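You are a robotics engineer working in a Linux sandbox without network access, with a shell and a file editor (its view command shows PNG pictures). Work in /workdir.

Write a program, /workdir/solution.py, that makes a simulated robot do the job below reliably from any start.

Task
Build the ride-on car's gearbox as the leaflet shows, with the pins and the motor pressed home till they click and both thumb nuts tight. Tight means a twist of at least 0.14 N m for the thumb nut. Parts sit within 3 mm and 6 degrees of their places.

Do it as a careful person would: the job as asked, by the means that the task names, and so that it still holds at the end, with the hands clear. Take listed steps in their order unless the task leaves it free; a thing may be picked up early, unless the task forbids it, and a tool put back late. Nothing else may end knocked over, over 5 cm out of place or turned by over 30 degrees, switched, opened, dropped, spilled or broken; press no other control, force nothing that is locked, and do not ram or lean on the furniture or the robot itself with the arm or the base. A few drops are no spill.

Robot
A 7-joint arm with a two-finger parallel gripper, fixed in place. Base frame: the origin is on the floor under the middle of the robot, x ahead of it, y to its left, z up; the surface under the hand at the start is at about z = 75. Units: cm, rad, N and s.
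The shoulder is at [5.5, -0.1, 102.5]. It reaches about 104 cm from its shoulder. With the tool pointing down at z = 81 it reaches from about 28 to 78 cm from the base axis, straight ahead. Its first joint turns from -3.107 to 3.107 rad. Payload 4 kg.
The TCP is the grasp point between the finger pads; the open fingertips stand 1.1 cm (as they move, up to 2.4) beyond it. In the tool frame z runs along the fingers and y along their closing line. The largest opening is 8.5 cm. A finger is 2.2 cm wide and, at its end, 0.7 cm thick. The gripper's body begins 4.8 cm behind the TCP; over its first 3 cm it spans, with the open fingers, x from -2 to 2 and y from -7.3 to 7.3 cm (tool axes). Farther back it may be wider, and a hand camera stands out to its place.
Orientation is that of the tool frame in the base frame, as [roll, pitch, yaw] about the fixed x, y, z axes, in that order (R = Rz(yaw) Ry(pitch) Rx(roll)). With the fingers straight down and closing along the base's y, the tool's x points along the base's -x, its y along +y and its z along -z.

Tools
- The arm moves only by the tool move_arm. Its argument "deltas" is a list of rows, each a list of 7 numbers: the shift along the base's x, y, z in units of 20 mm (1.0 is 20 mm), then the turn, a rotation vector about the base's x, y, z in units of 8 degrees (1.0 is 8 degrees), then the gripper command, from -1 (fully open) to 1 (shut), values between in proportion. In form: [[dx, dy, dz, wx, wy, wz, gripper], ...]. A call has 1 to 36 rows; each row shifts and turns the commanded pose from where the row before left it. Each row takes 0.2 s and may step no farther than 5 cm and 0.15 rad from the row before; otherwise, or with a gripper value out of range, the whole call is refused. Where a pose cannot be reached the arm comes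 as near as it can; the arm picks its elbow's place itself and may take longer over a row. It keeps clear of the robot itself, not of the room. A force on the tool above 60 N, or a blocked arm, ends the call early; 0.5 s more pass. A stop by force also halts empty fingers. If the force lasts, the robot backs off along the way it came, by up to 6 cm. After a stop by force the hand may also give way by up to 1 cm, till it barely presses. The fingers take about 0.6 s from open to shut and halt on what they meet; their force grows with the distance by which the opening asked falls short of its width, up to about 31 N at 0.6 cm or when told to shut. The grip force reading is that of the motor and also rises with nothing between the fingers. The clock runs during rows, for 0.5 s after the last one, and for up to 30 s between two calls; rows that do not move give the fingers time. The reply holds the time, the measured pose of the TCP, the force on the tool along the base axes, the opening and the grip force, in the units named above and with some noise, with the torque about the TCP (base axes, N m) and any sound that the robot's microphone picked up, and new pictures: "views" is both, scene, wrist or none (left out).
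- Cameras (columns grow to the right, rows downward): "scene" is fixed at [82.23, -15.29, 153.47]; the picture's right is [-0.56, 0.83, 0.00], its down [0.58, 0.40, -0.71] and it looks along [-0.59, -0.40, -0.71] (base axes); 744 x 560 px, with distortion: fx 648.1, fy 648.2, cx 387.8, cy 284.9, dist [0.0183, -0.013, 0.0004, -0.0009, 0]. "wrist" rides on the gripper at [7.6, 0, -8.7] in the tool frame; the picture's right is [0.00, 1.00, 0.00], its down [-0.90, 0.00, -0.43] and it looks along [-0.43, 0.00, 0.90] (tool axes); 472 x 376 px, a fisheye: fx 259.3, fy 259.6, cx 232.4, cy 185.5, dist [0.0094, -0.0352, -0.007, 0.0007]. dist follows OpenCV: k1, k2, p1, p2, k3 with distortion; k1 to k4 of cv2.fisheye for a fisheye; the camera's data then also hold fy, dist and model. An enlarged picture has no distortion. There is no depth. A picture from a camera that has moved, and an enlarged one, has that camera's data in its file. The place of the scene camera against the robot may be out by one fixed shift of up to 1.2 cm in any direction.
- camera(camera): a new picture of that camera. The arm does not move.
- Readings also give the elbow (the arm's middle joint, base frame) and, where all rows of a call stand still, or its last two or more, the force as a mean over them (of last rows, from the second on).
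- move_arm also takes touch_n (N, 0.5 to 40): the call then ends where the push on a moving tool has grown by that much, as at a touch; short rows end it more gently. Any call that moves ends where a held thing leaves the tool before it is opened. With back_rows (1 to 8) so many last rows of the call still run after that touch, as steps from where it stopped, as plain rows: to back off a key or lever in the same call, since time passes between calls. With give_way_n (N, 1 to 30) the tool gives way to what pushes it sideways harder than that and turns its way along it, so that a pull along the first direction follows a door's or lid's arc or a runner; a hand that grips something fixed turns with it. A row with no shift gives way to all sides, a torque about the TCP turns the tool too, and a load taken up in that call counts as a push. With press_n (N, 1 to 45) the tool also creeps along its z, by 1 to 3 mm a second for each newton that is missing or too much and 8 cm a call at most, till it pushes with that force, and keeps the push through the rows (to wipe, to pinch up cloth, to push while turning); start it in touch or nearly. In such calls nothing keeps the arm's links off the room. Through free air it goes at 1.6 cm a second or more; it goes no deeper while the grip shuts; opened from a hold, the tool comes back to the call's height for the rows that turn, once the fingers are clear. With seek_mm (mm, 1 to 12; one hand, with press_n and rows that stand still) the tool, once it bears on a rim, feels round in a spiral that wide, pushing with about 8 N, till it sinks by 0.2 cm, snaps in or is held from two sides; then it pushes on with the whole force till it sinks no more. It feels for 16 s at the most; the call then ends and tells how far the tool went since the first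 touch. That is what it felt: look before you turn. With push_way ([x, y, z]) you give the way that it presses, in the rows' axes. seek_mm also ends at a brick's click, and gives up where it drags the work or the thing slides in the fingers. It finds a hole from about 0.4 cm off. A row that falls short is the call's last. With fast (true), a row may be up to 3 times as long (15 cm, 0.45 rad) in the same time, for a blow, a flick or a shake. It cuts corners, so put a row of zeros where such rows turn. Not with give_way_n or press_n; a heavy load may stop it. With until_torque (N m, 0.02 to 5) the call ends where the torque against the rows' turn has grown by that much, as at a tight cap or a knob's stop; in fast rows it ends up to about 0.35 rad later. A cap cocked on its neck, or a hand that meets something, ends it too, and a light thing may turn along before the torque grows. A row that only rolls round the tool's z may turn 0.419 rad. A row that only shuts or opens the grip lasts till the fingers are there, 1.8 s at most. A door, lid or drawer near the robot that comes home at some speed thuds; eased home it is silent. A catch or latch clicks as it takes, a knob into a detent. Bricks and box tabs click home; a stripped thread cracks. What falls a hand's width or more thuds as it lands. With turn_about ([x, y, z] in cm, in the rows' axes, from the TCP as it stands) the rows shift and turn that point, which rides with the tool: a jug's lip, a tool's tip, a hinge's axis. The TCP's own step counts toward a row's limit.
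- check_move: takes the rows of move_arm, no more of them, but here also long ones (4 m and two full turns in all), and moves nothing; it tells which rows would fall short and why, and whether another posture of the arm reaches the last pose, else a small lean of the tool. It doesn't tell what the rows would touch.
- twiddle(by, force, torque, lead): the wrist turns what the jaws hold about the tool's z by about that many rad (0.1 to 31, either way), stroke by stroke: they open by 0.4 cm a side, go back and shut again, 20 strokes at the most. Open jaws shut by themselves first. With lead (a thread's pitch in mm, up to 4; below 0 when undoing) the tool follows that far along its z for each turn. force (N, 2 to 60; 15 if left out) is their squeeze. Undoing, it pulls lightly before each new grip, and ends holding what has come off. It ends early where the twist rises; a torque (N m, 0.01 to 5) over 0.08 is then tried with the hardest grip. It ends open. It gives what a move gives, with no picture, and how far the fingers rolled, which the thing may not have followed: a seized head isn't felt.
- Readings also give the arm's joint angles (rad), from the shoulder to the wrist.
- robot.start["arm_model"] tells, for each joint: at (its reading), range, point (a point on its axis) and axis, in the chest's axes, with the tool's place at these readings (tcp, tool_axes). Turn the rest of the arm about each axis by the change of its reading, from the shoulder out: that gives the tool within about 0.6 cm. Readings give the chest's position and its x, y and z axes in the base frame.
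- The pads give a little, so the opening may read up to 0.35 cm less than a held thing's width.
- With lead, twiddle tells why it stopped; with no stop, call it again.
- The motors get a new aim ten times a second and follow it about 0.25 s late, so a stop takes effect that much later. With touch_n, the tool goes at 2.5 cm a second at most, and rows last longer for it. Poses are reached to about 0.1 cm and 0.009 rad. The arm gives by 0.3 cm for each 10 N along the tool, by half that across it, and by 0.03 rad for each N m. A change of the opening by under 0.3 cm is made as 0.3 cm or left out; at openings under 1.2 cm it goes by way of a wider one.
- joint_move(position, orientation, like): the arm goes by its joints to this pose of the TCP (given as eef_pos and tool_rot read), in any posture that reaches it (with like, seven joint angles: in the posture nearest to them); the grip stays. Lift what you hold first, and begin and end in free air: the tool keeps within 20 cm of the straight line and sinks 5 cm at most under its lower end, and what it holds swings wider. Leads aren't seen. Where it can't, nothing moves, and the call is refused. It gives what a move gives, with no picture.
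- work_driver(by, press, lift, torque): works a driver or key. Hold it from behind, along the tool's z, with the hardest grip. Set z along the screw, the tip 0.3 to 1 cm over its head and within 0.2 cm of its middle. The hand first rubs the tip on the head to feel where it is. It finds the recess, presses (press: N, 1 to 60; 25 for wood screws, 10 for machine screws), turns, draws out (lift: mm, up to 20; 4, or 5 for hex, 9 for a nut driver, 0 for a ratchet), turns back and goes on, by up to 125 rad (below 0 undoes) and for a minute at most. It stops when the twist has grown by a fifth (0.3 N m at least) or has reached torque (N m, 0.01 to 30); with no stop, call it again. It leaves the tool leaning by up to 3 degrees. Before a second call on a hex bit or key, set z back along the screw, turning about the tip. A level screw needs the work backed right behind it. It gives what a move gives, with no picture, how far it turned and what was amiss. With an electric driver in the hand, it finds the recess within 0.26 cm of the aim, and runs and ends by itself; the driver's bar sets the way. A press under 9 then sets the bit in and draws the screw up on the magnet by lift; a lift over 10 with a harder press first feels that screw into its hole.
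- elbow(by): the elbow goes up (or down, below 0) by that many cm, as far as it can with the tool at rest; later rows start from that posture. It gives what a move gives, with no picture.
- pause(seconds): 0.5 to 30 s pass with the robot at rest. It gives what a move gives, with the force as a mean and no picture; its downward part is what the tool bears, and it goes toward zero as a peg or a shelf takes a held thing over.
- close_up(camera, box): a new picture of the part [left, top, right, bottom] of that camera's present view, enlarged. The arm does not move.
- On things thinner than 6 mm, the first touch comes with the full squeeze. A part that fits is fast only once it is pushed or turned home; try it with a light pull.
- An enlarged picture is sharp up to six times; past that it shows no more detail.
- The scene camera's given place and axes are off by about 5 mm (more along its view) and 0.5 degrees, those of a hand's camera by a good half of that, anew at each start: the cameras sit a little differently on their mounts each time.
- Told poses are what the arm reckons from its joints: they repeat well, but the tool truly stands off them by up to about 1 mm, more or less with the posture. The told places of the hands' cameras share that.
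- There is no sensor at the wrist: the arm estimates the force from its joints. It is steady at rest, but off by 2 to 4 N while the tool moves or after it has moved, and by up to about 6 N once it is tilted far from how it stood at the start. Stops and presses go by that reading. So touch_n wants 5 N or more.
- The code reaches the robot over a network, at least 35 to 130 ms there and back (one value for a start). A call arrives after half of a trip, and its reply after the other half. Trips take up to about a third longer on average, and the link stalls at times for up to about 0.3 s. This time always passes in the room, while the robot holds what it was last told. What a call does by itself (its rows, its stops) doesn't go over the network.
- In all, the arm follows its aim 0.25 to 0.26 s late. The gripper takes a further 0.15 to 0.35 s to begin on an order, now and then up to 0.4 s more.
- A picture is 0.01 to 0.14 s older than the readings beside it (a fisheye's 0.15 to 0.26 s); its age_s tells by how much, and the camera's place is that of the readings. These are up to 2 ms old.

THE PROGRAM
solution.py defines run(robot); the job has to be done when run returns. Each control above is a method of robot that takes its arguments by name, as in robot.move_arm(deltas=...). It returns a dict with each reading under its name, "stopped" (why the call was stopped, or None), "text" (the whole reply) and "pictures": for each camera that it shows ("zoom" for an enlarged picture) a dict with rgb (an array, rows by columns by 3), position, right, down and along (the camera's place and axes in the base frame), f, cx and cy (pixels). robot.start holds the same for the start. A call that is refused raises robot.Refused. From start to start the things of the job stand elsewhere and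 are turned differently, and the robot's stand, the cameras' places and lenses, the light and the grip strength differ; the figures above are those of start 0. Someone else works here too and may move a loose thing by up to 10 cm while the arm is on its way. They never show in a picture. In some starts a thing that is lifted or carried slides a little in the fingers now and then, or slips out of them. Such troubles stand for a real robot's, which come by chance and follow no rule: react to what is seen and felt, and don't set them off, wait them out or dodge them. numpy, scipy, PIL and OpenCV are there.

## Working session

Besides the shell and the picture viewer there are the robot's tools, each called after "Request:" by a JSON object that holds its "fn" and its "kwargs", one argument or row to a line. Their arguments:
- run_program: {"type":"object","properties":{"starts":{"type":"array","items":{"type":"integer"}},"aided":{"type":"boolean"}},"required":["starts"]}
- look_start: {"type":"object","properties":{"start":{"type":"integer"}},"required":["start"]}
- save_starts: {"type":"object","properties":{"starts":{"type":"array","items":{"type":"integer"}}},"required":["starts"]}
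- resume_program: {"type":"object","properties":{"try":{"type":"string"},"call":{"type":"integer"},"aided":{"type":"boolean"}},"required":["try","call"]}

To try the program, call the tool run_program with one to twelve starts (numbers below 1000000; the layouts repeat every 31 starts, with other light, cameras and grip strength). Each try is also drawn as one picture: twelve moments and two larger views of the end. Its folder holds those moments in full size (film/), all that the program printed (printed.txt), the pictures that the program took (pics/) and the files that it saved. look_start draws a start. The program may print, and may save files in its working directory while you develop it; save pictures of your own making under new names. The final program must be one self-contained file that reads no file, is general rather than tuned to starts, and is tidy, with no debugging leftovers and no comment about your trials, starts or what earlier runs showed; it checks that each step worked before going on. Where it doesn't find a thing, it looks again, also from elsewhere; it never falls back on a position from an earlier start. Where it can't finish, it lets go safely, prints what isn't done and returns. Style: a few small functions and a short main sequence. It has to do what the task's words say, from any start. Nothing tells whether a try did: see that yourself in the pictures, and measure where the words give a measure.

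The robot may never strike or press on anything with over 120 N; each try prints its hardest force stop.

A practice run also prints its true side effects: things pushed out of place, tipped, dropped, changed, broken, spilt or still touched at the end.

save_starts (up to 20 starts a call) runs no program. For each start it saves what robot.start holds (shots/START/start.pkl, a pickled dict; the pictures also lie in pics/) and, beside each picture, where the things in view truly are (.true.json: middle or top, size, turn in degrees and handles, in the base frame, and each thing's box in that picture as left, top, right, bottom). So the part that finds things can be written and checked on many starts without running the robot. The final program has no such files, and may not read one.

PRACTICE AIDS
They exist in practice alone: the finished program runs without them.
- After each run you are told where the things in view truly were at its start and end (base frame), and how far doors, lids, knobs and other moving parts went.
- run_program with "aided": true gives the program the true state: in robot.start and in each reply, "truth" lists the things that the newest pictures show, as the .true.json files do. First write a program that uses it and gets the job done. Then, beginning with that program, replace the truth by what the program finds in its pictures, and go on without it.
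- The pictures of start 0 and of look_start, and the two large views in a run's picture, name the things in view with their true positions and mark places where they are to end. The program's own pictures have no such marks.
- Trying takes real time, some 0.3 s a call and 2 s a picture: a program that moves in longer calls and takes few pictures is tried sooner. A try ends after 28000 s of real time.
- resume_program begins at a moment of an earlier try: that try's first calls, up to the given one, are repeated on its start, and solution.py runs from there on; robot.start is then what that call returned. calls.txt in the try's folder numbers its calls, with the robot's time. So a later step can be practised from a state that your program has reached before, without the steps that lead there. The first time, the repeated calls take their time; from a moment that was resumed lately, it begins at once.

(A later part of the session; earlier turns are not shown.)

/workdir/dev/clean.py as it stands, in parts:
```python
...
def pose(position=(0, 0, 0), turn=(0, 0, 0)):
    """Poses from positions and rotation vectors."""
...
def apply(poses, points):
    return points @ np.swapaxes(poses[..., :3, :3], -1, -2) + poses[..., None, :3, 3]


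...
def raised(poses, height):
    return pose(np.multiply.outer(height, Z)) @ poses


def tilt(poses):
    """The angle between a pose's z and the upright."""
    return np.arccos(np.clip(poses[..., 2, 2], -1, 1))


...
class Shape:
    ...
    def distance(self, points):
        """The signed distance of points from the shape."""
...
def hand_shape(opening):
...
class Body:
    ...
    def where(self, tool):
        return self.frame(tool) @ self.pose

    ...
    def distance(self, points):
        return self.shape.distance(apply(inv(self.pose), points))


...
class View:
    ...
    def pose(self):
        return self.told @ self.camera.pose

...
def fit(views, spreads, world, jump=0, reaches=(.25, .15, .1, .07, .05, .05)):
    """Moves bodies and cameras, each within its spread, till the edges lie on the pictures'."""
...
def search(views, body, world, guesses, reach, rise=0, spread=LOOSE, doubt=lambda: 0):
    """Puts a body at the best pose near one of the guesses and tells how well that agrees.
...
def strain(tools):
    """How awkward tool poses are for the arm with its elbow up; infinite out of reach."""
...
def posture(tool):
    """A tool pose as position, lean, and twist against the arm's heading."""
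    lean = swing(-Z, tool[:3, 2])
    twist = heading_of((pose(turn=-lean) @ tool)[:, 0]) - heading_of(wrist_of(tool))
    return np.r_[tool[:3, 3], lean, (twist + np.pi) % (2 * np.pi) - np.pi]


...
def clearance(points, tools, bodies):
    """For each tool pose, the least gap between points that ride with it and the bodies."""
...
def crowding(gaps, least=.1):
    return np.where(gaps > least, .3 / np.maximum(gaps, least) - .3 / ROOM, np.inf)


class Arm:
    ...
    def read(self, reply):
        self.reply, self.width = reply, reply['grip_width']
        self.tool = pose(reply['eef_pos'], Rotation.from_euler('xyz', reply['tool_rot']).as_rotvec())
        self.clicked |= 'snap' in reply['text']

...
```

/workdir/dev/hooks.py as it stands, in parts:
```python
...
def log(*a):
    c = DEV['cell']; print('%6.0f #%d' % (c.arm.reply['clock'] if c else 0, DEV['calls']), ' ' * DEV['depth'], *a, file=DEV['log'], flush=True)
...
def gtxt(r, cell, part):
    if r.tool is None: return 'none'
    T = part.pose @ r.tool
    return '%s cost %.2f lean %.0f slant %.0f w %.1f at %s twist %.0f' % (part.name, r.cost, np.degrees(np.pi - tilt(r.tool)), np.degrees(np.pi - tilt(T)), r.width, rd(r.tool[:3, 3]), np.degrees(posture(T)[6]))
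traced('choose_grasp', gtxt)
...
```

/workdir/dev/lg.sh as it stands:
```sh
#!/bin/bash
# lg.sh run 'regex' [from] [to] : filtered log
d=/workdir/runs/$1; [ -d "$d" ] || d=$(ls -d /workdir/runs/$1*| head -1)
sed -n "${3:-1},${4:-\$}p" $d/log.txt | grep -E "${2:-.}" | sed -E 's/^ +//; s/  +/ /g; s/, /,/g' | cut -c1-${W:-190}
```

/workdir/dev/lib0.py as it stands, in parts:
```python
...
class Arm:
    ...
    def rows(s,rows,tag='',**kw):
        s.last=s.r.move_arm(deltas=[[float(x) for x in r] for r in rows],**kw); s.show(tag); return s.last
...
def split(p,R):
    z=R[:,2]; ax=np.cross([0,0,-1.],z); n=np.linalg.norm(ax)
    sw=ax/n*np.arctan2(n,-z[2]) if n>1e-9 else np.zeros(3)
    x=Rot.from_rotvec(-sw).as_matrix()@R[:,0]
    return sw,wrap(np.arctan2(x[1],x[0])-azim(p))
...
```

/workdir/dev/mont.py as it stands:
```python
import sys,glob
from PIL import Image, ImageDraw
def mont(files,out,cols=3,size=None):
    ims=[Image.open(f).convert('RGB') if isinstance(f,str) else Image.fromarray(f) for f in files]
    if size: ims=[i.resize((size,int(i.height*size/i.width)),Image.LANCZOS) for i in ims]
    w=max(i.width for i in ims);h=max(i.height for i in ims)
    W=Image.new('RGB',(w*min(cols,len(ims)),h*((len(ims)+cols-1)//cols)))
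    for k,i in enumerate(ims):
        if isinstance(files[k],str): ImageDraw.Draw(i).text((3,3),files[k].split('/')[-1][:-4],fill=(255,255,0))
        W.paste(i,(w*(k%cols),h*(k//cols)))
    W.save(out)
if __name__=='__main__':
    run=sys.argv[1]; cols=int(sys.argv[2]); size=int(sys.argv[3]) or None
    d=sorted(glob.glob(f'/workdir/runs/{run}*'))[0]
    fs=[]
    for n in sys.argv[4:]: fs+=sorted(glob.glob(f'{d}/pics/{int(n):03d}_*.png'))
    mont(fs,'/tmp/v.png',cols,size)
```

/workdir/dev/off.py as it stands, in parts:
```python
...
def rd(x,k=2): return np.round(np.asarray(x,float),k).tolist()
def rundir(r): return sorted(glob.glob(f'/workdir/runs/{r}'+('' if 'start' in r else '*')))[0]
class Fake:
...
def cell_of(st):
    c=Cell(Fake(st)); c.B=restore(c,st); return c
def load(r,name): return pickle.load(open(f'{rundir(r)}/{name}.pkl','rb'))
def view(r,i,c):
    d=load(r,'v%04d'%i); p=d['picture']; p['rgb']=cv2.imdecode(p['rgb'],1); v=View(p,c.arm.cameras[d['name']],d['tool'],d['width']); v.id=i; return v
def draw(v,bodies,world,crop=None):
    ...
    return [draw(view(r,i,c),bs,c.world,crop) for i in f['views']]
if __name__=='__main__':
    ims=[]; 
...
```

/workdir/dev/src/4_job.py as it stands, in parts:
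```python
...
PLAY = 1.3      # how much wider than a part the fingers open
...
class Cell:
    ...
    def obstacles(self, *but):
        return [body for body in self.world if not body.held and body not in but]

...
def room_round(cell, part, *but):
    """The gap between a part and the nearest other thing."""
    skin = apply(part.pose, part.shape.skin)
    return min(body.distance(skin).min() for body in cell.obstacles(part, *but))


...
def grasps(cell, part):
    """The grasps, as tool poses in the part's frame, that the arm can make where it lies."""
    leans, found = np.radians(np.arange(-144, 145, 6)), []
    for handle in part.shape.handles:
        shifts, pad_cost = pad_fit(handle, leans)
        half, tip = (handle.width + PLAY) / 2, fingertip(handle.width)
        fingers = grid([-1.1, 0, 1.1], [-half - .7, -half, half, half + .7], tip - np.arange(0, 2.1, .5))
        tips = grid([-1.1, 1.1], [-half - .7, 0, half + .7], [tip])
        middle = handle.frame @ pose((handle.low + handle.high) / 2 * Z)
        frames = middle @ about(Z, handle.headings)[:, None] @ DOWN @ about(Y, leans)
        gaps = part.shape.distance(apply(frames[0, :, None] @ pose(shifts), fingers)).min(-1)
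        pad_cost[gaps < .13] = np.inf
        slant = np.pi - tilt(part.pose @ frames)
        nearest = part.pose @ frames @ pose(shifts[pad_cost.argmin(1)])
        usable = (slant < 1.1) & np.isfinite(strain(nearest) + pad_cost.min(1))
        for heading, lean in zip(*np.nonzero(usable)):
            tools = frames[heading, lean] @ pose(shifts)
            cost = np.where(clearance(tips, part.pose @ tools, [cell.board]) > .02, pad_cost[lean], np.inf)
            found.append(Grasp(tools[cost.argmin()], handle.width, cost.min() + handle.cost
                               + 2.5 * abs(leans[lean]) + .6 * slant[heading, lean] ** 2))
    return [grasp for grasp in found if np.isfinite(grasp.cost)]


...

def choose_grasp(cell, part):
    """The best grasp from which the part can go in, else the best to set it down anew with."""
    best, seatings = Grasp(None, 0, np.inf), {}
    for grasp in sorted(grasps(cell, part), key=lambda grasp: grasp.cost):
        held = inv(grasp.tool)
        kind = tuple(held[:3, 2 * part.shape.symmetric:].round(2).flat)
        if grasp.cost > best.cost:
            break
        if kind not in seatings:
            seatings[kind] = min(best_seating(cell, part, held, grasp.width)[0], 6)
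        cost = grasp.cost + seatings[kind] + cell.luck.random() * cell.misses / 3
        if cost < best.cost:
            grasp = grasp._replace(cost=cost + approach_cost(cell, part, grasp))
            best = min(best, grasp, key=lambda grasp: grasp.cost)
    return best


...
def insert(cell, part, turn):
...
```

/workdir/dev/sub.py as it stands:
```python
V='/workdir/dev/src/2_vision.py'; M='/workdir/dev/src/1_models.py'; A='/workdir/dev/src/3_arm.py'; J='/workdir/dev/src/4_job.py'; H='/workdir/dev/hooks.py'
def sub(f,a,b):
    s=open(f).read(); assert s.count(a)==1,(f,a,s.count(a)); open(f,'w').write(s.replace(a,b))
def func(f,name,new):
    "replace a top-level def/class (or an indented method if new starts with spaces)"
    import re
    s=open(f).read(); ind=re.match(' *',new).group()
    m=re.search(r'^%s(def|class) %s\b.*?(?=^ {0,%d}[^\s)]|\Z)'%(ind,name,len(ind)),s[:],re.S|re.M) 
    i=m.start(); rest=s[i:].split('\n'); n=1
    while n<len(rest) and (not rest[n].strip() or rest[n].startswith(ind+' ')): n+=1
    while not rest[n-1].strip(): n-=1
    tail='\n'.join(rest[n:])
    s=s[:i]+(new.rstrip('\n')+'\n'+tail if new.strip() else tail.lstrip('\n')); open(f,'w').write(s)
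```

```bash
cd /workdir/dev; cat > g_mot.py <<'E'
from off import *
for r in ('024_start36','024_start50'):
    c=cell_of(load(r,'s_motor')); p=c.B['motor']; print(r,'leaflet',rd((inv(c.case.pose)@c.leaflet.pose)[:3,3]),np.degrees(tilt(c.leaflet.pose)), 'room', room_round(c,p), rd(p.centre))
    G=sorted(grasps(c,p),key=lambda g:g.cost); print(len(G)); rows=[]
    for g in G:
        hand, tool = hand_shape(round(min(g.width + PLAY, 8.5), 1)).skin, p.pose @ g.tool
        tools = np.r_[tool @ pose(np.outer([0, -2, -4], Z)), [raised(tool, 3)]]
        gs={b.name:rd(clearance(hand,tools,[b]),1) for b in c.obstacles(p,c.board)}; gs={k:v for k,v in gs.items() if min(v)<.6}
        body = clearance(hand[hand[:, 2] < -1.5], tools[:1], [p, c.board])
        L=inv(c.case.pose)@tool
        rows.append((min([min(v) for v in gs.values()]+[body[0]-.3]),'c%.1f lean %.0f slant %.0f z%s x%s at %s'%(g.cost,np.degrees(np.pi-tilt(g.tool)),np.degrees(np.pi-tilt(tool)),rd(L[:3,2],1),rd(L[:3,0],1),rd(g.tool[:3,3],1)),gs,rd(body,1),rd(strain(tools),1)))
    for x in sorted(rows,key=lambda x:-x[0])[:12]: print('  ',*x[1:])
E
OMP_NUM_THREADS=1 python3 g_mot.py; cd ..; python3 - <<'E'
import sys; sys.path.insert(0,'/workdir/dev')
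from off import *
r='024_start36'; c=cell_of(load(r,'s_motor'))
import re
L=[l for l in open(rundir(r)+'/log.txt') if 'fit' in l and 'motor' in l][:2]; print(L)
ims=[]
for l in L[:1]:
    for i in eval(re.search(r'fit\d+ (\[.*?\])',l).group(1)): ims.append(draw(view(r,i,c),[c.B['motor'],c.leaflet,c.board],c.world))
r='024_start50'; c=cell_of(load(r,'s_motor'))
L=[l for l in open(rundir(r)+'/log.txt') if 'fit' in l and 'motor' in l][:2]
for l in L[:1]:
    for i in eval(re.search(r'fit\d+ (\[.*?\])',l).group(1)): ims.append(draw(view(r,i,c),[c.B['motor'],c.leaflet,c.board],c.world))
mont(ims,'/tmp/v.png',3,400)
E
```

```text
024_start36 leaflet [16.96, 18.0, -1.0] 59.93511056364662 room -0.059925099480571564 [69.77, -39.56, 77.53]
80
   c5.2 lean 96 slant 47 z[-0.1, 0.7, -0.7] x[-0.0, 0.7, 0.7] at [-1.0, -0.0, 4.8] {'leaflet': [0.0, 1.9, 3.0, 1.5], 'cover': [0.2, 0.3, 0.6, 2.3]} [1.7] [1.2, 1.3, 1.3, 1.2]
   c4.5 lean 84 slant 35 z[-0.1, 0.6, -0.8] x[-0.1, 0.8, 0.6] at [-1.0, 0.0, 5.1] {'leaflet': [-0.1, 1.7, 3.0, 1.4]} [1.8] [0.2, 0.2, 0.2, 0.1]
   c4.8 lean 90 slant 41 z[-0.1, 0.6, -0.8] x[-0.0, 0.8, 0.6] at [-1.0, 0.0, 5.0] {'leaflet': [-0.1, 1.8, 3.0, 1.4]} [1.9] [1.3, 1.3, 1.3, 0.8]
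   c4.8 lean 90 slant 41 z[-0.1, 0.6, -0.8] x[0.0, -0.8, -0.6] at [-1.0, 0.0, 5.0] {'leaflet': [-0.1, 1.8, 3.0, 1.4], 'cover': [-0.1, -0.1, -0.0, 0.4]} [1.9] [1.3, 1.3, 1.4, 1.0]
   c5.6 lean 102 slant 53 z[-0.1, 0.8, -0.6] x[-0.0, 0.6, 0.8] at [-1.0, -0.0, 4.7] {'fittings': [0.5, 1.4, 2.0, 2.8], 'leaflet': [0.1, 2.1, 3.0, 1.6], 'cover': [-0.1, -0.1, -0.1, 1.3]} [1.6] [1.6, 1.6, 1.6, 1.5]
   c2.9 lean 60 slant 11 z[-0.0, 0.2, -1.0] x[-0.1, 1.0, 0.2] at [-0.9, 0.0, 5.5] {'leaflet': [-0.2, 1.1, 2.4, 1.3]} [1.5] [0.5, 0.5, 0.5, 0.6]
   c3.4 lean 66 slant 17 z[-0.1, 0.3, -1.0] x[-0.1, 1.0, 0.3] at [-0.9, 0.0, 5.4] {'leaflet': [-0.2, 1.2, 2.7, 1.3]} [1.5] [0.0, 0.0, 0.0, 0.0]
   c3.8 lean 72 slant 23 z[-0.1, 0.4, -0.9] x[-0.1, 0.9, 0.4] at [-1.0, 0.0, 5.3] {'leaflet': [-0.2, 1.4, 3.0, 1.3]} [1.6] [0.0, 0.0, 0.0, 0.0]
   c4.2 lean 78 slant 29 z[-0.1, 0.5, -0.9] x[-0.1, 0.9, 0.5] at [-1.0, 0.0, 5.2] {'leaflet': [-0.2, 1.5, 3.0, 1.3]} [1.7] [0.0, 0.0, 0.0, 0.0]
   c4.5 lean 84 slant 36 z[0.2, 0.6, -0.8] x[-0.0, 0.8, 0.6] at [-1.0, 0.3, 5.1] {'leaflet': [-0.2, 1.6, 3.0, 1.3]} [1.8] [0.3, 0.3, 0.3, 0.2]
   c4.9 lean 90 slant 42 z[0.2, 0.6, -0.7] x[-0.0, 0.8, 0.6] at [-1.0, 0.3, 5.0] {'leaflet': [-0.2, 1.7, 3.0, 1.3]} [1.9] [0.6, 0.6, 0.6, 0.5]
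   c5.6 lean 102 slant 54 z[0.2, 0.8, -0.6] x[-0.1, 0.6, 0.8] at [-1.0, 0.3, 4.7] {'case': [-0.0, -0.2, -0.1, 0.8], 'leaflet': [-0.0, 2.0, 3.0, 1.5], 'cover': [-0.1, -0.1, -0.1, 1.0], 'thumb nut 2': [0.5, 0.2, 0.2, 0.1]} [1.6] [2.3, 2.4, 2.4, 2.4]
024_start50 leaflet [16.77, 18.17, -1.21] 61.60177755230573 room -0.09754148738377078 [65.06, -38.07, 77.9]
113
   c4.3 lean 78 slant 41 z[-0.1, 0.6, -0.8] x[-0.0, 0.8, 0.7] at [-1.0, 0.0, 5.2] {'leaflet': [-0.0, 1.8, 3.0, 1.4]} [1.7] [1.3, 1.3, 1.3, 1.6]
   c4.7 lean 84 slant 47 z[-0.1, 0.7, -0.7] x[-0.0, 0.7, 0.7] at [-1.0, 0.0, 5.1] {'leaflet': [0.0, 2.0, 3.0, 1.5]} [1.8] [1.4, 1.4, 1.5, 1.4]
   c2.1 lean 48 slant 11 z[-0.0, 0.2, -1.0] x[-0.1, 1.0, 0.2] at [-0.8, 0.0, 5.6] {'leaflet': [-0.1, 1.1, 2.4, 1.3]} [1.4] [0.0, 0.0, 0.0, 0.0]
   c2.6 lean 54 slant 17 z[-0.0, 0.3, -1.0] x[-0.1, 1.0, 0.3] at [-0.8, 0.0, 5.6] {'leaflet': [-0.1, 1.3, 2.7, 1.3]} [1.4] [0.0, 0.0, 0.0, 0.0]
   c3.0 lean 60 slant 23 z[-0.1, 0.4, -0.9] x[-0.0, 0.9, 0.4] at [-0.9, 0.0, 5.5] {'leaflet': [-0.1, 1.4, 3.0, 1.3]} [1.5] [0.0, 0.0, 0.0, 0.0]
   c3.5 lean 66 slant 29 z[-0.1, 0.5, -0.9] x[-0.0, 0.9, 0.5] at [-0.9, 0.0, 5.4] {'leaflet': [-0.1, 1.5, 3.0, 1.3]} [1.5] [0.1, 0.0, 0.0, 0.0]
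   c4.0 lean 72 slant 35 z[-0.1, 0.6, -0.8] x[-0.0, 0.8, 0.6] at [-1.0, 0.0, 5.3] {'leaflet': [-0.1, 1.7, 3.0, 1.3]} [1.6] [0.6, 0.6, 0.5, 0.4]
   c4.0 lean 72 slant 35 z[-0.1, 0.6, -0.8] x[0.0, -0.8, -0.6] at [-1.0, 0.0, 5.3] {'leaflet': [-0.1, 1.7, 3.0, 1.3], 'cover': [0.3, 1.0, 2.0, 2.5]} [1.6] [0.9, 0.9, 0.9, 0.9]
   c4.3 lean 78 slant 41 z[-0.1, 0.6, -0.8] x[0.0, -0.8, -0.7] at [-1.0, 0.0, 5.2] {'leaflet': [-0.0, 1.8, 3.0, 1.4], 'cover': [-0.1, -0.1, 0.5, 1.1]} [1.7] [1.7, 1.7, 1.7, 1.8]
   c5.0 lean 90 slant 53 z[-0.1, 0.8, -0.6] x[-0.0, 0.6, 0.8] at [-1.0, 0.0, 5.0] {'leaflet': [0.1, 2.1, 3.0, 1.5], 'cover': [-0.1, -0.0, -0.1, 2.0]} [1.9] [1.8, 1.8, 1.9, 1.7]
   c5.4 lean 96 slant 59 z[-0.1, 0.9, -0.5] x[-0.0, 0.5, 0.9] at [-1.0, -0.0, 4.8] {'leaflet': [0.2, 2.2, 3.0, 1.6], 'cover': [-0.1, -0.1, -0.1, 0.8]} [1.7] [2.2, 2.2, 2.3, 2.1]
   c4.7 lean 84 slant 48 z[0.2, 0.7, -0.7] x[-0.0, -0.7, -0.7] at [-1.0, 0.3, 5.1] {'case': [0.2, 0.8, 0.8, 1.2], 'leaflet': [-0.3, 1.6, 3.0, 1.1], 'green gear': [0.5, -0.0, -0.1, 2.0], 'cover': [-0.1, -0.1, -0.1, -0.0], 'thumb nut 2': [0.2, -0.0, 0.1, 0.4]} [1.8] [2.7, 2.8, 2.8, 2.8]
['   183 #46  fit109 [42, 44, 46] motor d[0.01, 0.0, 0.01] r0.2 a[0.91, 0.96, 1.07]\n', '  1576 #589  fit293 [585, 587, 589] motor d[-0.0, 0.0, 0.0] r0.1 a[0.99, 1.01, 1.03]\n']
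```

View /tmp/v.png

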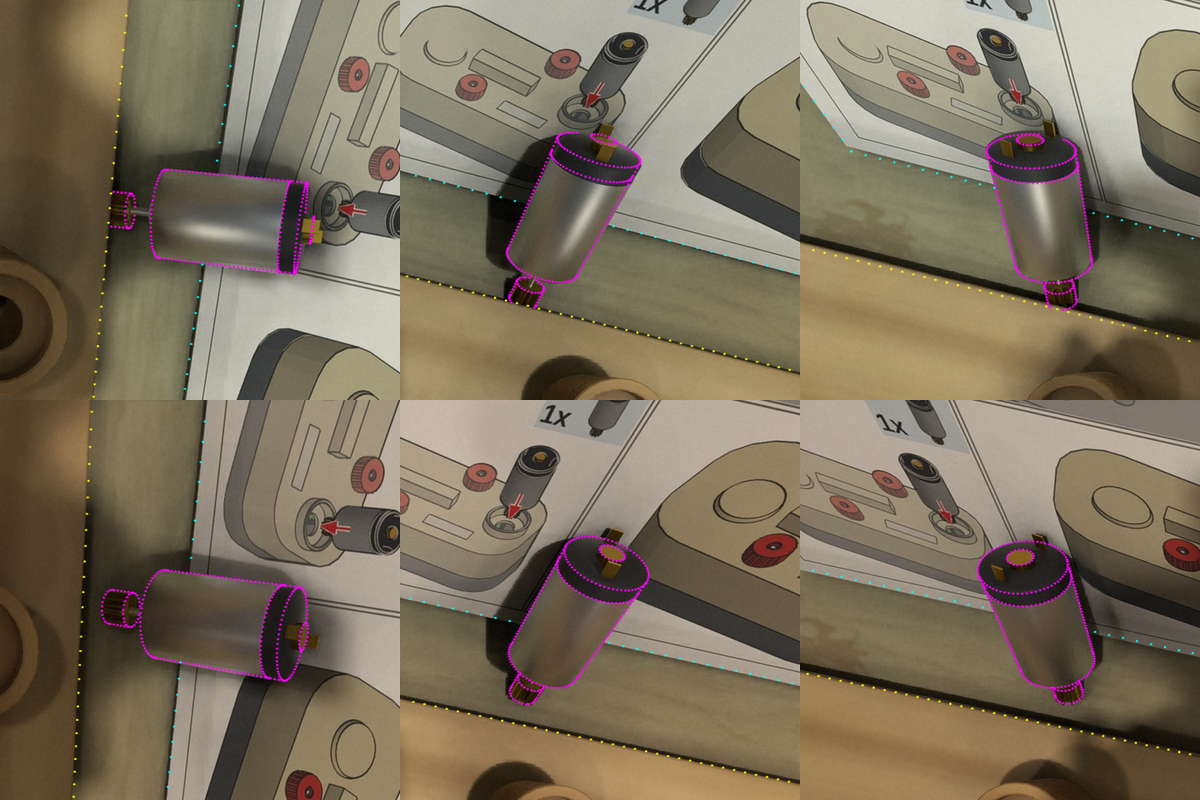

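```bash
cd /workdir/dev; python3 - <<'E'
import sys; sys.path.insert(0,'/workdir/dev')
from sub import *
sub(J,'''    leans, found = np.radians(np.arange(-144, 145, 6)), []
''','''    leans, found, skin = np.radians(np.arange(-144, 145, 6)), [], apply(part.pose, part.shape.skin)
    neighbours = [body for body in cell.obstacles(part, cell.board) if body.distance(skin).min() < 1]
''')
sub(J,'''            cost = np.where(clearance(tips, part.pose @ tools, [cell.board]) > .02, pad_cost[lean], np.inf)
''','''            cost = pad_cost[lean] + crowding(clearance(tips, part.pose @ tools, neighbours))
            cost[clearance(tips, part.pose @ tools, [cell.board]) < .02] = np.inf
''')
E
cat > b_grasp.py <<'E'
from off import *
import re
from multiprocessing import Pool
def job(r):
    L=open(rundir(r)+'/log.txt').read().split('\n'); out=[]; n=None; last=None
    for i,l in enumerate(L):
        m=re.search(r' fit(\d+) ',l)
        if m: n=int(m.group(1))
        m=re.search(r'inspect True (.*?) \[',l)
        if m: name=m.group(1)
        if 'choose_grasp' in l and 'choose_grasp' not in L[i-1]:
            if re.search(sys.argv[2],name) is None or (last=='none' and 'none' in l): continue
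            c=cell_of(load(r,'f%03d'%n)['after']); p=c.B[name]; t=time.time(); g=choose_grasp(c,p); t=time.time()-t
            old=l.split('choose_grasp ')[1].strip(); last=old
            if g.tool is None: new='none'
            else:
                T=p.pose@g.tool; new='%s cost %.2f lean %.0f slant %.0f w %.1f at %s twist %.0f' % (p.name, g.cost, np.degrees(np.pi - tilt(g.tool)), np.degrees(np.pi - tilt(T)), g.width, rd(g.tool[:3, 3]), np.degrees(posture(T)[6]))
            cut=lambda s: re.sub(r'cost \S+| \(\d+s\)','',s).replace('-0.0','0.0')
            if cut(old)!=cut(new): out.append('%s t%.0f %.0fs\n   old %s\n   new %s'%(r,np.degrees(tilt(p.pose)),t,old,new))
    print('\n'.join(out) or r+' same',flush=True)
if __name__=='__main__': Pool(2).map(job,[os.path.basename(d) for d in sorted(glob.glob('/workdir/runs/'+sys.argv[1]+'*'))],1)
E
time OMP_NUM_THREADS=1 python3 b_grasp.py 024 'gear|nut|motor|cover' | cut -c1-150
```

```text
024_start32 t0 1s
   old orange gear cost 1.11 lean 0 slant 0 w 1.3 at [0.0, 0.0, 4.29] twist -83
   new orange gear cost 1.09 lean 0 slant 0 w 1.3 at [-0.0, 0.0, 4.29] twist 82
024_start34 t0 1s
   old blue gear cost 1.42 lean 0 slant 0 w 1.3 at [0.0, 0.0, 4.29] twist -101
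   new blue gear cost 1.30 lean 0 slant 0 w 1.3 at [-0.0, 0.0, 4.29] twist 49
024_start35 t0 1s
   old blue gear cost 1.14 lean 0 slant 10 w 1.3 at [-0.0, 0.0, 4.29] twist -17
   new blue gear cost 1.10 lean 0 slant 0 w 1.3 at [-0.0, -0.0, 4.29] twist 6
024_start36 t30 1s
   old orange gear cost 1.30 lean 0 slant 30 w 1.3 at [-0.0, 0.0, 4.29] twist -42
   new orange gear cost 1.29 lean 0 slant 30 w 1.3 at [-0.0, -0.0, 4.29] twist -12
024_start36 t30 1s
   old orange gear cost 1.35 lean 0 slant 30 w 1.3 at [-0.0, -0.0, 4.29] twist 20
   new orange gear cost 1.29 lean 0 slant 30 w 1.3 at [-0.0, -0.0, 4.29] twist -10
024_start36 t30 1s
   old orange gear cost 1.39 lean 0 slant 30 w 1.3 at [0.0, -0.0, 4.29] twist 78
   new orange gear cost 1.29 lean 0 slant 30 w 1.3 at [-0.0, -0.0, 4.29] twist -12
024_start36 t0 1s
   old green gear cost 1.33 lean 0 slant 0 w 1.3 at [-0.0, 0.0, 4.29] twist 55
   new green gear cost 1.25 lean 0 slant 0 w 1.3 at [0.0, 0.0, 4.29] twist -5
024_start36 t50 2s
   old none
   new motor cost 6.14 lean 66 slant 16 w 2.8 at [-1.75, 0.0, 5.51] twist -9
024_start41 same
024_start43 same
024_start44 t0 1s
   old thumb nut 1 cost 0.66 lean 0 slant 0 w 2.2 at [-0.0, 0.0, 2.66] twist 56
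   new thumb nut 1 cost 0.62 lean 0 slant 0 w 2.2 at [0.0, 0.0, 2.66] twist -4
024_start45 t0 1s
   old cover cost 3.65 lean 24 slant 24 w 1.2 at [-0.62, 0.0, 6.47] twist 58
   new cover cost 2.80 lean 12 slant 12 w 1.2 at [-0.75, 0.0, 6.37] twist 55
024_start45 t0 1s
   old cover cost 4.08 lean 30 slant 30 w 1.2 at [-0.85, 0.0, 6.45] twist 60
   new cover cost 2.93 lean 12 slant 12 w 1.2 at [-0.75, 0.0, 6.37] twist 54
024_start50 t38 3s
   old none
   new motor cost 5.67 lean 48 slant 11 w 2.8 at [-1.36, 0.0, 5.64] twist -8
024_start50 t37 2s
   old motor cost 10.13 lean 84 slant 47 w 2.8 at [-1.02, 0.0, 5.06] twist -14
   new motor cost 5.23 lean 48 slant 11 w 2.8 at [-1.23, 0.0, 5.79] twist -10
024_start48 same
024_start62 same
024_start64 t0 1s
   old blue gear cost 1.47 lean 0 slant 11 w 1.3 at [0.0, -0.0, 4.29] twist -17
   new blue gear cost 1.21 lean 0 slant 0 w 1.3 at [0.0, -0.0, 4.29] twist -1
real	1m3.001s
user	1m53.016s
sys	0m7.834s
```

```bash
cd /workdir; R='choose_grasp|pick|=====|SETBACK|check|inspect|!|lower|gap|drag|set_down|DROP|end,'; for r in 34 35 45; do echo "--- $r"; W=170 dev/lg.sh 024_start$r "$R" | awk '/===== cover/{f=1} /===== thumb nut 1/{f=0} f' | grep -v 'attempt SET'; done; echo --- 36;  W=170 dev/lg.sh 024_start36 "$R" | awk '/===== orange/{f=1} /===== cover/{f=0} f' | grep -v 'attempt SET'
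```

```text
--- 34
784 #338 ===== cover
798 #345 inspect True cover [-25.98,8.3,-0.07] t0.1 y57.2 ERR@345 [0.1,0.1,-0.0] tilt 0/0 
798 #345 choose_grasp cover cost 6.22 lean 30 slant 30 w 5.0 at [-0.5,-0.37,6.48] twist 21 
814 #350 pick w 5.19 hand [-2.88,0.5,5.85] ax [0.5,0.0,-0.866] 
814 #351 ! stopped in row 9: the held thing left the tool; the commanded pose is now the measured one
835 #361 inspect False cover [-19.92,4.75,-0.21] t0.7 y50.9 ERR@361 [-1.2,0.1,-0.2] tilt 1/0 
878 #375 inspect True cover [-20.85,5.72,-0.05] t0.1 y37.5 ERR@375 [0.1,0.1,-0.0] tilt 0/0 
878 #375 choose_grasp cover cost 4.71 lean 18 slant 18 w 5.0 at [-0.5,-0.82,6.1] twist -1 
894 #380 pick w 5.19 hand [-1.21,0.5,5.97] ax [0.309,0.0,-0.951] 
902 #386 measure_gap hand [-1.22,0.44,5.99] ax [0.316,0.003,-0.949] ERR@386 [0.0,0.1,-0.1] tilt 0/0 
910 #394 lower 0.47 of 0.40 off [0.03,-0.04] lag -0.00 F [0.8,0.2,-1.3] 
918 #401 lower 1.54 of 1.60 off [0.01,-0.0] lag 0.37 F [0.1,1.1,5.6] 
923 #406 check [0.02,-0.0,2.14] t0.3 y0.0 left 0.01 off [-0.01,-0.01] ERR@406 [0.1,0.1,-0.1] tilt 0/0 
--- 35
652 #344 ===== cover
673 #351 inspect True cover [-31.89,2.37,-0.08] t0.1 y-172.0 ERR@351 [0.0,0.0,-0.0] tilt 0/0 
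673 #351 choose_grasp cover cost 1.23 lean 0 slant 0 w 1.2 at [-0.5,0.0,6.23] twist 50 
688 #356 ! stopped in row 6: the held thing left the tool; the commanded pose is now the measured one
689 #356 pick SETBACK it slipped out of the fingers
707 #366 inspect True cover [-31.82,2.08,-0.06] t0.1 y-171.8 ERR@366 [0.1,0.1,0.0] tilt 0/0 
707 #366 choose_grasp cover cost 1.35 lean 0 slant 0 w 1.2 at [-0.5,0.0,6.23] twist 50 (3s)
724 #371 pick w 1.21 hand [0.47,-0.0,6.27] ax [0.0,0.0,-1.0] 
739 #379 measure_gap hand [0.43,0.02,6.4] ax [0.008,-0.003,-1.0] ERR@379 [-0.0,-0.0,0.0] tilt 0/0 
748 #388 lower 0.46 of 0.40 off [-0.0,0.02] lag 0.00 F [0.8,1.2,0.8] 
754 #393 lower 1.42 of 1.60 off [0.06,0.03] lag 0.39 F [0.5,-0.5,8.5] 
758 #398 check [0.02,-0.04,2.17] t0.3 y0.1 left 0.04 off [-0.04,0.02] ERR@398 [-0.0,0.0,0.0] tilt 0/0 
--- 45
680 #345 ===== cover
701 #352 inspect True cover [-15.37,13.78,-0.1] t0.1 y171.3 ERR@352 [0.1,-0.0,-0.0] tilt 0/0 
701 #352 choose_grasp cover cost 2.39 lean 6 slant 6 w 1.2 at [-0.72,0.0,6.31] twist 49 (3s)
718 #358 ! stopped in row 5: the held thing left the tool; the commanded pose is now the measured one
719 #358 pick SETBACK it slipped out of the fingers
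742 #368 inspect True cover [-15.25,14.83,-0.67] t5.7 y174.0 ERR@368 [0.0,-0.0,-0.4] tilt 6/15 
742 #368 choose_grasp cover cost 3.65 lean 24 slant 24 w 1.2 at [-0.62,0.0,6.47] twist 58 
760 #371 pick SETBACK the fingers met something
781 #382 inspect True cover [-15.33,15.19,-0.28] t9.4 y173.6 ERR@382 [0.0,-0.1,0.0] tilt 9/13 
781 #382 choose_grasp cover cost 4.08 lean 30 slant 30 w 1.2 at [-0.85,0.0,6.45] twist 60 
798 #387 pick w 1.19 hand [-2.5,-0.0,6.01] ax [0.5,0.0,-0.866] 
813 #394 measure_gap hand [-2.46,-0.04,6.22] ax [0.492,-0.001,-0.871] ERR@394 [0.0,0.0,-0.0] tilt 1/1 
820 #399 lower 0.41 of 0.40 off [-0.02,-0.02] lag 0.01 F [-0.5,0.2,1.3] 
827 #405 lower 1.49 of 1.60 off [-0.02,-0.01] lag 0.39 F [-0.4,1.7,9.0] 
832 #410 check [0.03,0.02,2.15] t0.3 y-0.4 left 0.02 off [-0.03,-0.02] ERR@410 [-0.1,-0.0,0.0] tilt 0/0 
--- 36
654 #277 ===== orange gear
672 #284 inspect True orange gear [34.24,3.46,-1.11] t30.3 y-9.3 ERR@284 [-0.0,-0.0,-0.0] tilt 30/30 
672 #284 choose_grasp orange gear cost 1.30 lean 0 slant 30 w 1.3 at [-0.0,-0.0,4.29] twist -9 
681 #286 pick SETBACK it is no longer there
703 #296 inspect True orange gear [34.25,3.48,-1.16] t29.7 y-8.0 ERR@296 [-0.0,-0.1,-0.1] tilt 30/30 
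703 #296 choose_grasp orange gear cost 1.30 lean 0 slant 30 w 1.3 at [-0.0,0.0,4.29] twist -42 
712 #298 pick SETBACK it is no longer there
737 #309 inspect True orange gear [34.25,3.47,-1.16] t29.9 y-8.9 ERR@309 [-0.0,-0.1,-0.1] tilt 30/30 
737 #309 choose_grasp orange gear cost 1.35 lean 0 slant 30 w 1.3 at [-0.0,-0.0,4.29] twist 20 
751 #314 ! stopped in row 6: the held thing left the tool; the commanded pose is now the measured one
752 #314 pick SETBACK it slipped out of the fingers
774 #324 inspect True orange gear [33.76,3.53,-1.15] t30.2 y-6.1 ERR@324 [-0.0,-0.1,-0.1] tilt 30/30 
774 #324 choose_grasp orange gear cost 1.39 lean 0 slant 30 w 1.3 at [0.0,-0.0,4.29] twist 78 
792 #329 pick w 1.29 hand [0.08,-0.0,4.34] ax [0.0,0.0,-1.0] 
801 #335 measure_gap hand [0.09,-0.03,4.27] ax [0.022,0.006,-1.0] ERR@335 [-0.1,-0.1,0.0] tilt 0/1 
808 #341 lower 0.33 of 0.30 off [0.01,-0.01] lag -0.04 F [1.0,-0.3,0.0] 
816 #347 lower 3.30 of 3.40 off [0.07,-0.0] lag 0.39 F [-0.5,0.0,4.9] 
821 #352 check [1.84,-0.74,2.12] t0.4 y69.4 left 0.03 off [-0.01,0.01] ERR@352 [0.0,-0.0,-0.0] tilt 0/0 
821 #352 ===== green gear
839 #358 inspect True green gear [17.44,0.71,-0.09] t0.1 y176.6 ERR@358 [-0.0,-0.0,-0.1] tilt 0/0 
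839 #358 choose_grasp green gear cost 1.25 lean 0 slant 0 w 1.3 at [0.0,0.0,4.29] twist -5 
855 #363 pick w 1.25 hand [0.06,-0.0,4.31] ax [-0.0,0.0,-1.0] 
855 #364 ! heard: thud
855 #364 ! stopped in row 8: the held thing left the tool; the commanded pose is now the measured one
877 #374 inspect True green gear [16.58,0.68,-0.05] t0.1 y178.6 ERR@374 [-0.0,-0.0,-0.0] tilt 0/0 
877 #374 choose_grasp green gear cost 1.33 lean 0 slant 0 w 1.3 at [-0.0,0.0,4.29] twist 55 
895 #379 pick w 1.29 hand [0.03,-0.0,4.32] ax [0.0,0.0,-1.0] 
907 #386 measure_gap hand [0.13,0.0,4.2] ax [-0.006,-0.003,-1.0] ERR@386 [-0.0,-0.0,0.0] tilt 0/1 
916 #394 lower 0.43 of 0.30 off [-0.0,-0.03] lag -0.01 F [1.1,1.1,0.4] 
924 #401 lower 2.39 of 2.47 off [0.05,0.0] lag 0.45 F [-0.5,0.9,7.3] 
929 #406 check [4.31,0.41,3.08] t0.3 y18.7 left 0.01 off [-0.01,0.02] ERR@406 [-0.0,-0.0,0.0] tilt 0/0 
```

```bash
cd /workdir; W=200 dev/lg.sh 024_start36 'fit.*orange' | head -9;  W=200 dev/lg.sh 024_start45 '(fit|search).*cover' | sed -n '1,60p' | grep -E '^7[2-9]'; W=200 dev/lg.sh 024_start34 '(fit|search).*cover' | grep -E '^8[1-7]' | head -30; grep -E '#(349|350|351|352|353) ' runs/024_start34/raw.txt | cut -c1-220
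```

```text
672 #284 fit219 [280,282,284] orange gear d[0.01,-0.0,0.0] r0.7 a[0.9,0.91,1.03]
681 #286 fit220 [286] orange gear d[0.06,0.04,0.01] r0.2 a[0.55]
703 #296 fit222 [292,294,296] orange gear d[-0.0,0.01,0.01] r0.3 a[0.87,0.83,1.05]
712 #298 fit223 [298] orange gear d[0.03,0.09,0.02] r0.2 a[0.51]
737 #309 fit225 [305,307,309] orange gear d[0.0,0.0,0.0] r0.9 a[0.88,0.88,1.07]
745 #311 fit226 [311] orange gear d[0.05,0.07,0.02] r0.2 a[0.68]
774 #324 fit228 [320,322,324] orange gear d[0.01,0.0,0.01] r1.6 a[0.92,0.83,1.08]
785 #326 fit229 [326] orange gear d[-0.0,0.1,0.01] r0.3 a[0.94]
799 #332 fit231 [332] orange gear d[0.0,-0.01,0.0] r0.0 a[0.56]
742 #368 search133 cover [364,366,368] score 1.08 [-15.25,14.84,-0.66] t5.6 y174.0 4.1s
742 #368 search134 cover [364,366,368] score 0.84 [-15.09,15.63,0.19] t1.8 y173.9 5.3s
742 #368 fit135 [364,366,368] cover d[0.0,0.01,-0.01] r0.1 a[0.96,0.98,1.3]
742 #368 fit136 [364,366,368] cover d[0.02,0.01,-0.03] r0.2 a[0.82,0.75,1.17]
756 #370 fit137 [370] cover d[0.03,0.01,0.0] r0.3 a[1.17]
781 #382 search138 cover [378,380,382] score 1.29 [-15.33,15.29,-0.28] t8.3 y173.7 3.5s
781 #382 fit139 [378,380,382] cover d[0.0,0.1,-0.01] r1.1 a[1.2,1.34,1.52]
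781 #382 fit140 [378,380,382] cover d[-0.01,-0.04,-0.02] r0.1 a[0.75,0.95,1.0]
791 #384 fit141 [384] cover d[0.02,0.1,-0.0] r0.4 a[1.33]
835 #361 search174 cover [357,359,361] score 0.58 [-19.92,4.75,-0.21] t0.7 y50.9 3.9s
835 #361 search175 cover [357,359,361] score 0.45 [-19.85,4.64,0.4] t2.1 y21.4 4.1s
858 #369 search176 cover [365,363] score 1.69 [-20.9,5.75,-0.15] t0.6 y37.8 2.9s
878 #375 search177 cover [371,373,375] score 1.61 [-20.86,5.73,-0.06] t0.3 y37.6 3.7s
878 #375 fit178 [371,373,375] cover d[0.01,-0.01,0.01] r0.1 a[1.5,1.74,1.58]
878 #375 fit179 [371,373,375] cover d[0.01,0.01,0.0] r0.1 a[1.5,1.73,1.57]
   813 #349 move_arm 3 [89.13, -7.18, 82.85] F [-0.4, 2.1, 0.5] w 5.19 q [-0.0, 1.2, 0.5, 0.7, -0.8, 0.9, 0.7] []
   814 #350 move_arm 6 [89.1, -7.11, 85.82] F [0.2, 2.5, -2.1] w 5.19 q [-0.0, 1.2, 0.5, 0.7, -0.8, 0.9, 0.7] []
   817 #351 move_arm 21 [80.75, -8.44, 91.72] F [0.5, 2.6, 0.0] w 0.0 q [0.1, 0.9, 0.6, 1.1, -0.7, 0.8, 0.5] ['stopped in row 9: the held thing left the tool; the commanded pose is now the measured one']
   818 #352 move_arm 1 [80.76, -8.43, 91.75] F [0.5, 1.8, -0.2] w 0.0 q [0.1, 0.9, 0.6, 1.1, -0.7, 0.8, 0.5] []
   819 #353 move_arm 3 [80.76, -8.44, 91.74] F [0.5, 1.8, -0.3] w 0.82 q [0.1, 0.9, 0.6, 1.1, -0.7, 0.8, 0.5] []
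```

```bash
cd /workdir; python3 dev/off.py 3 400 024_start36 220 223 229 024_start45 135 139
```

```text
(no output)
```

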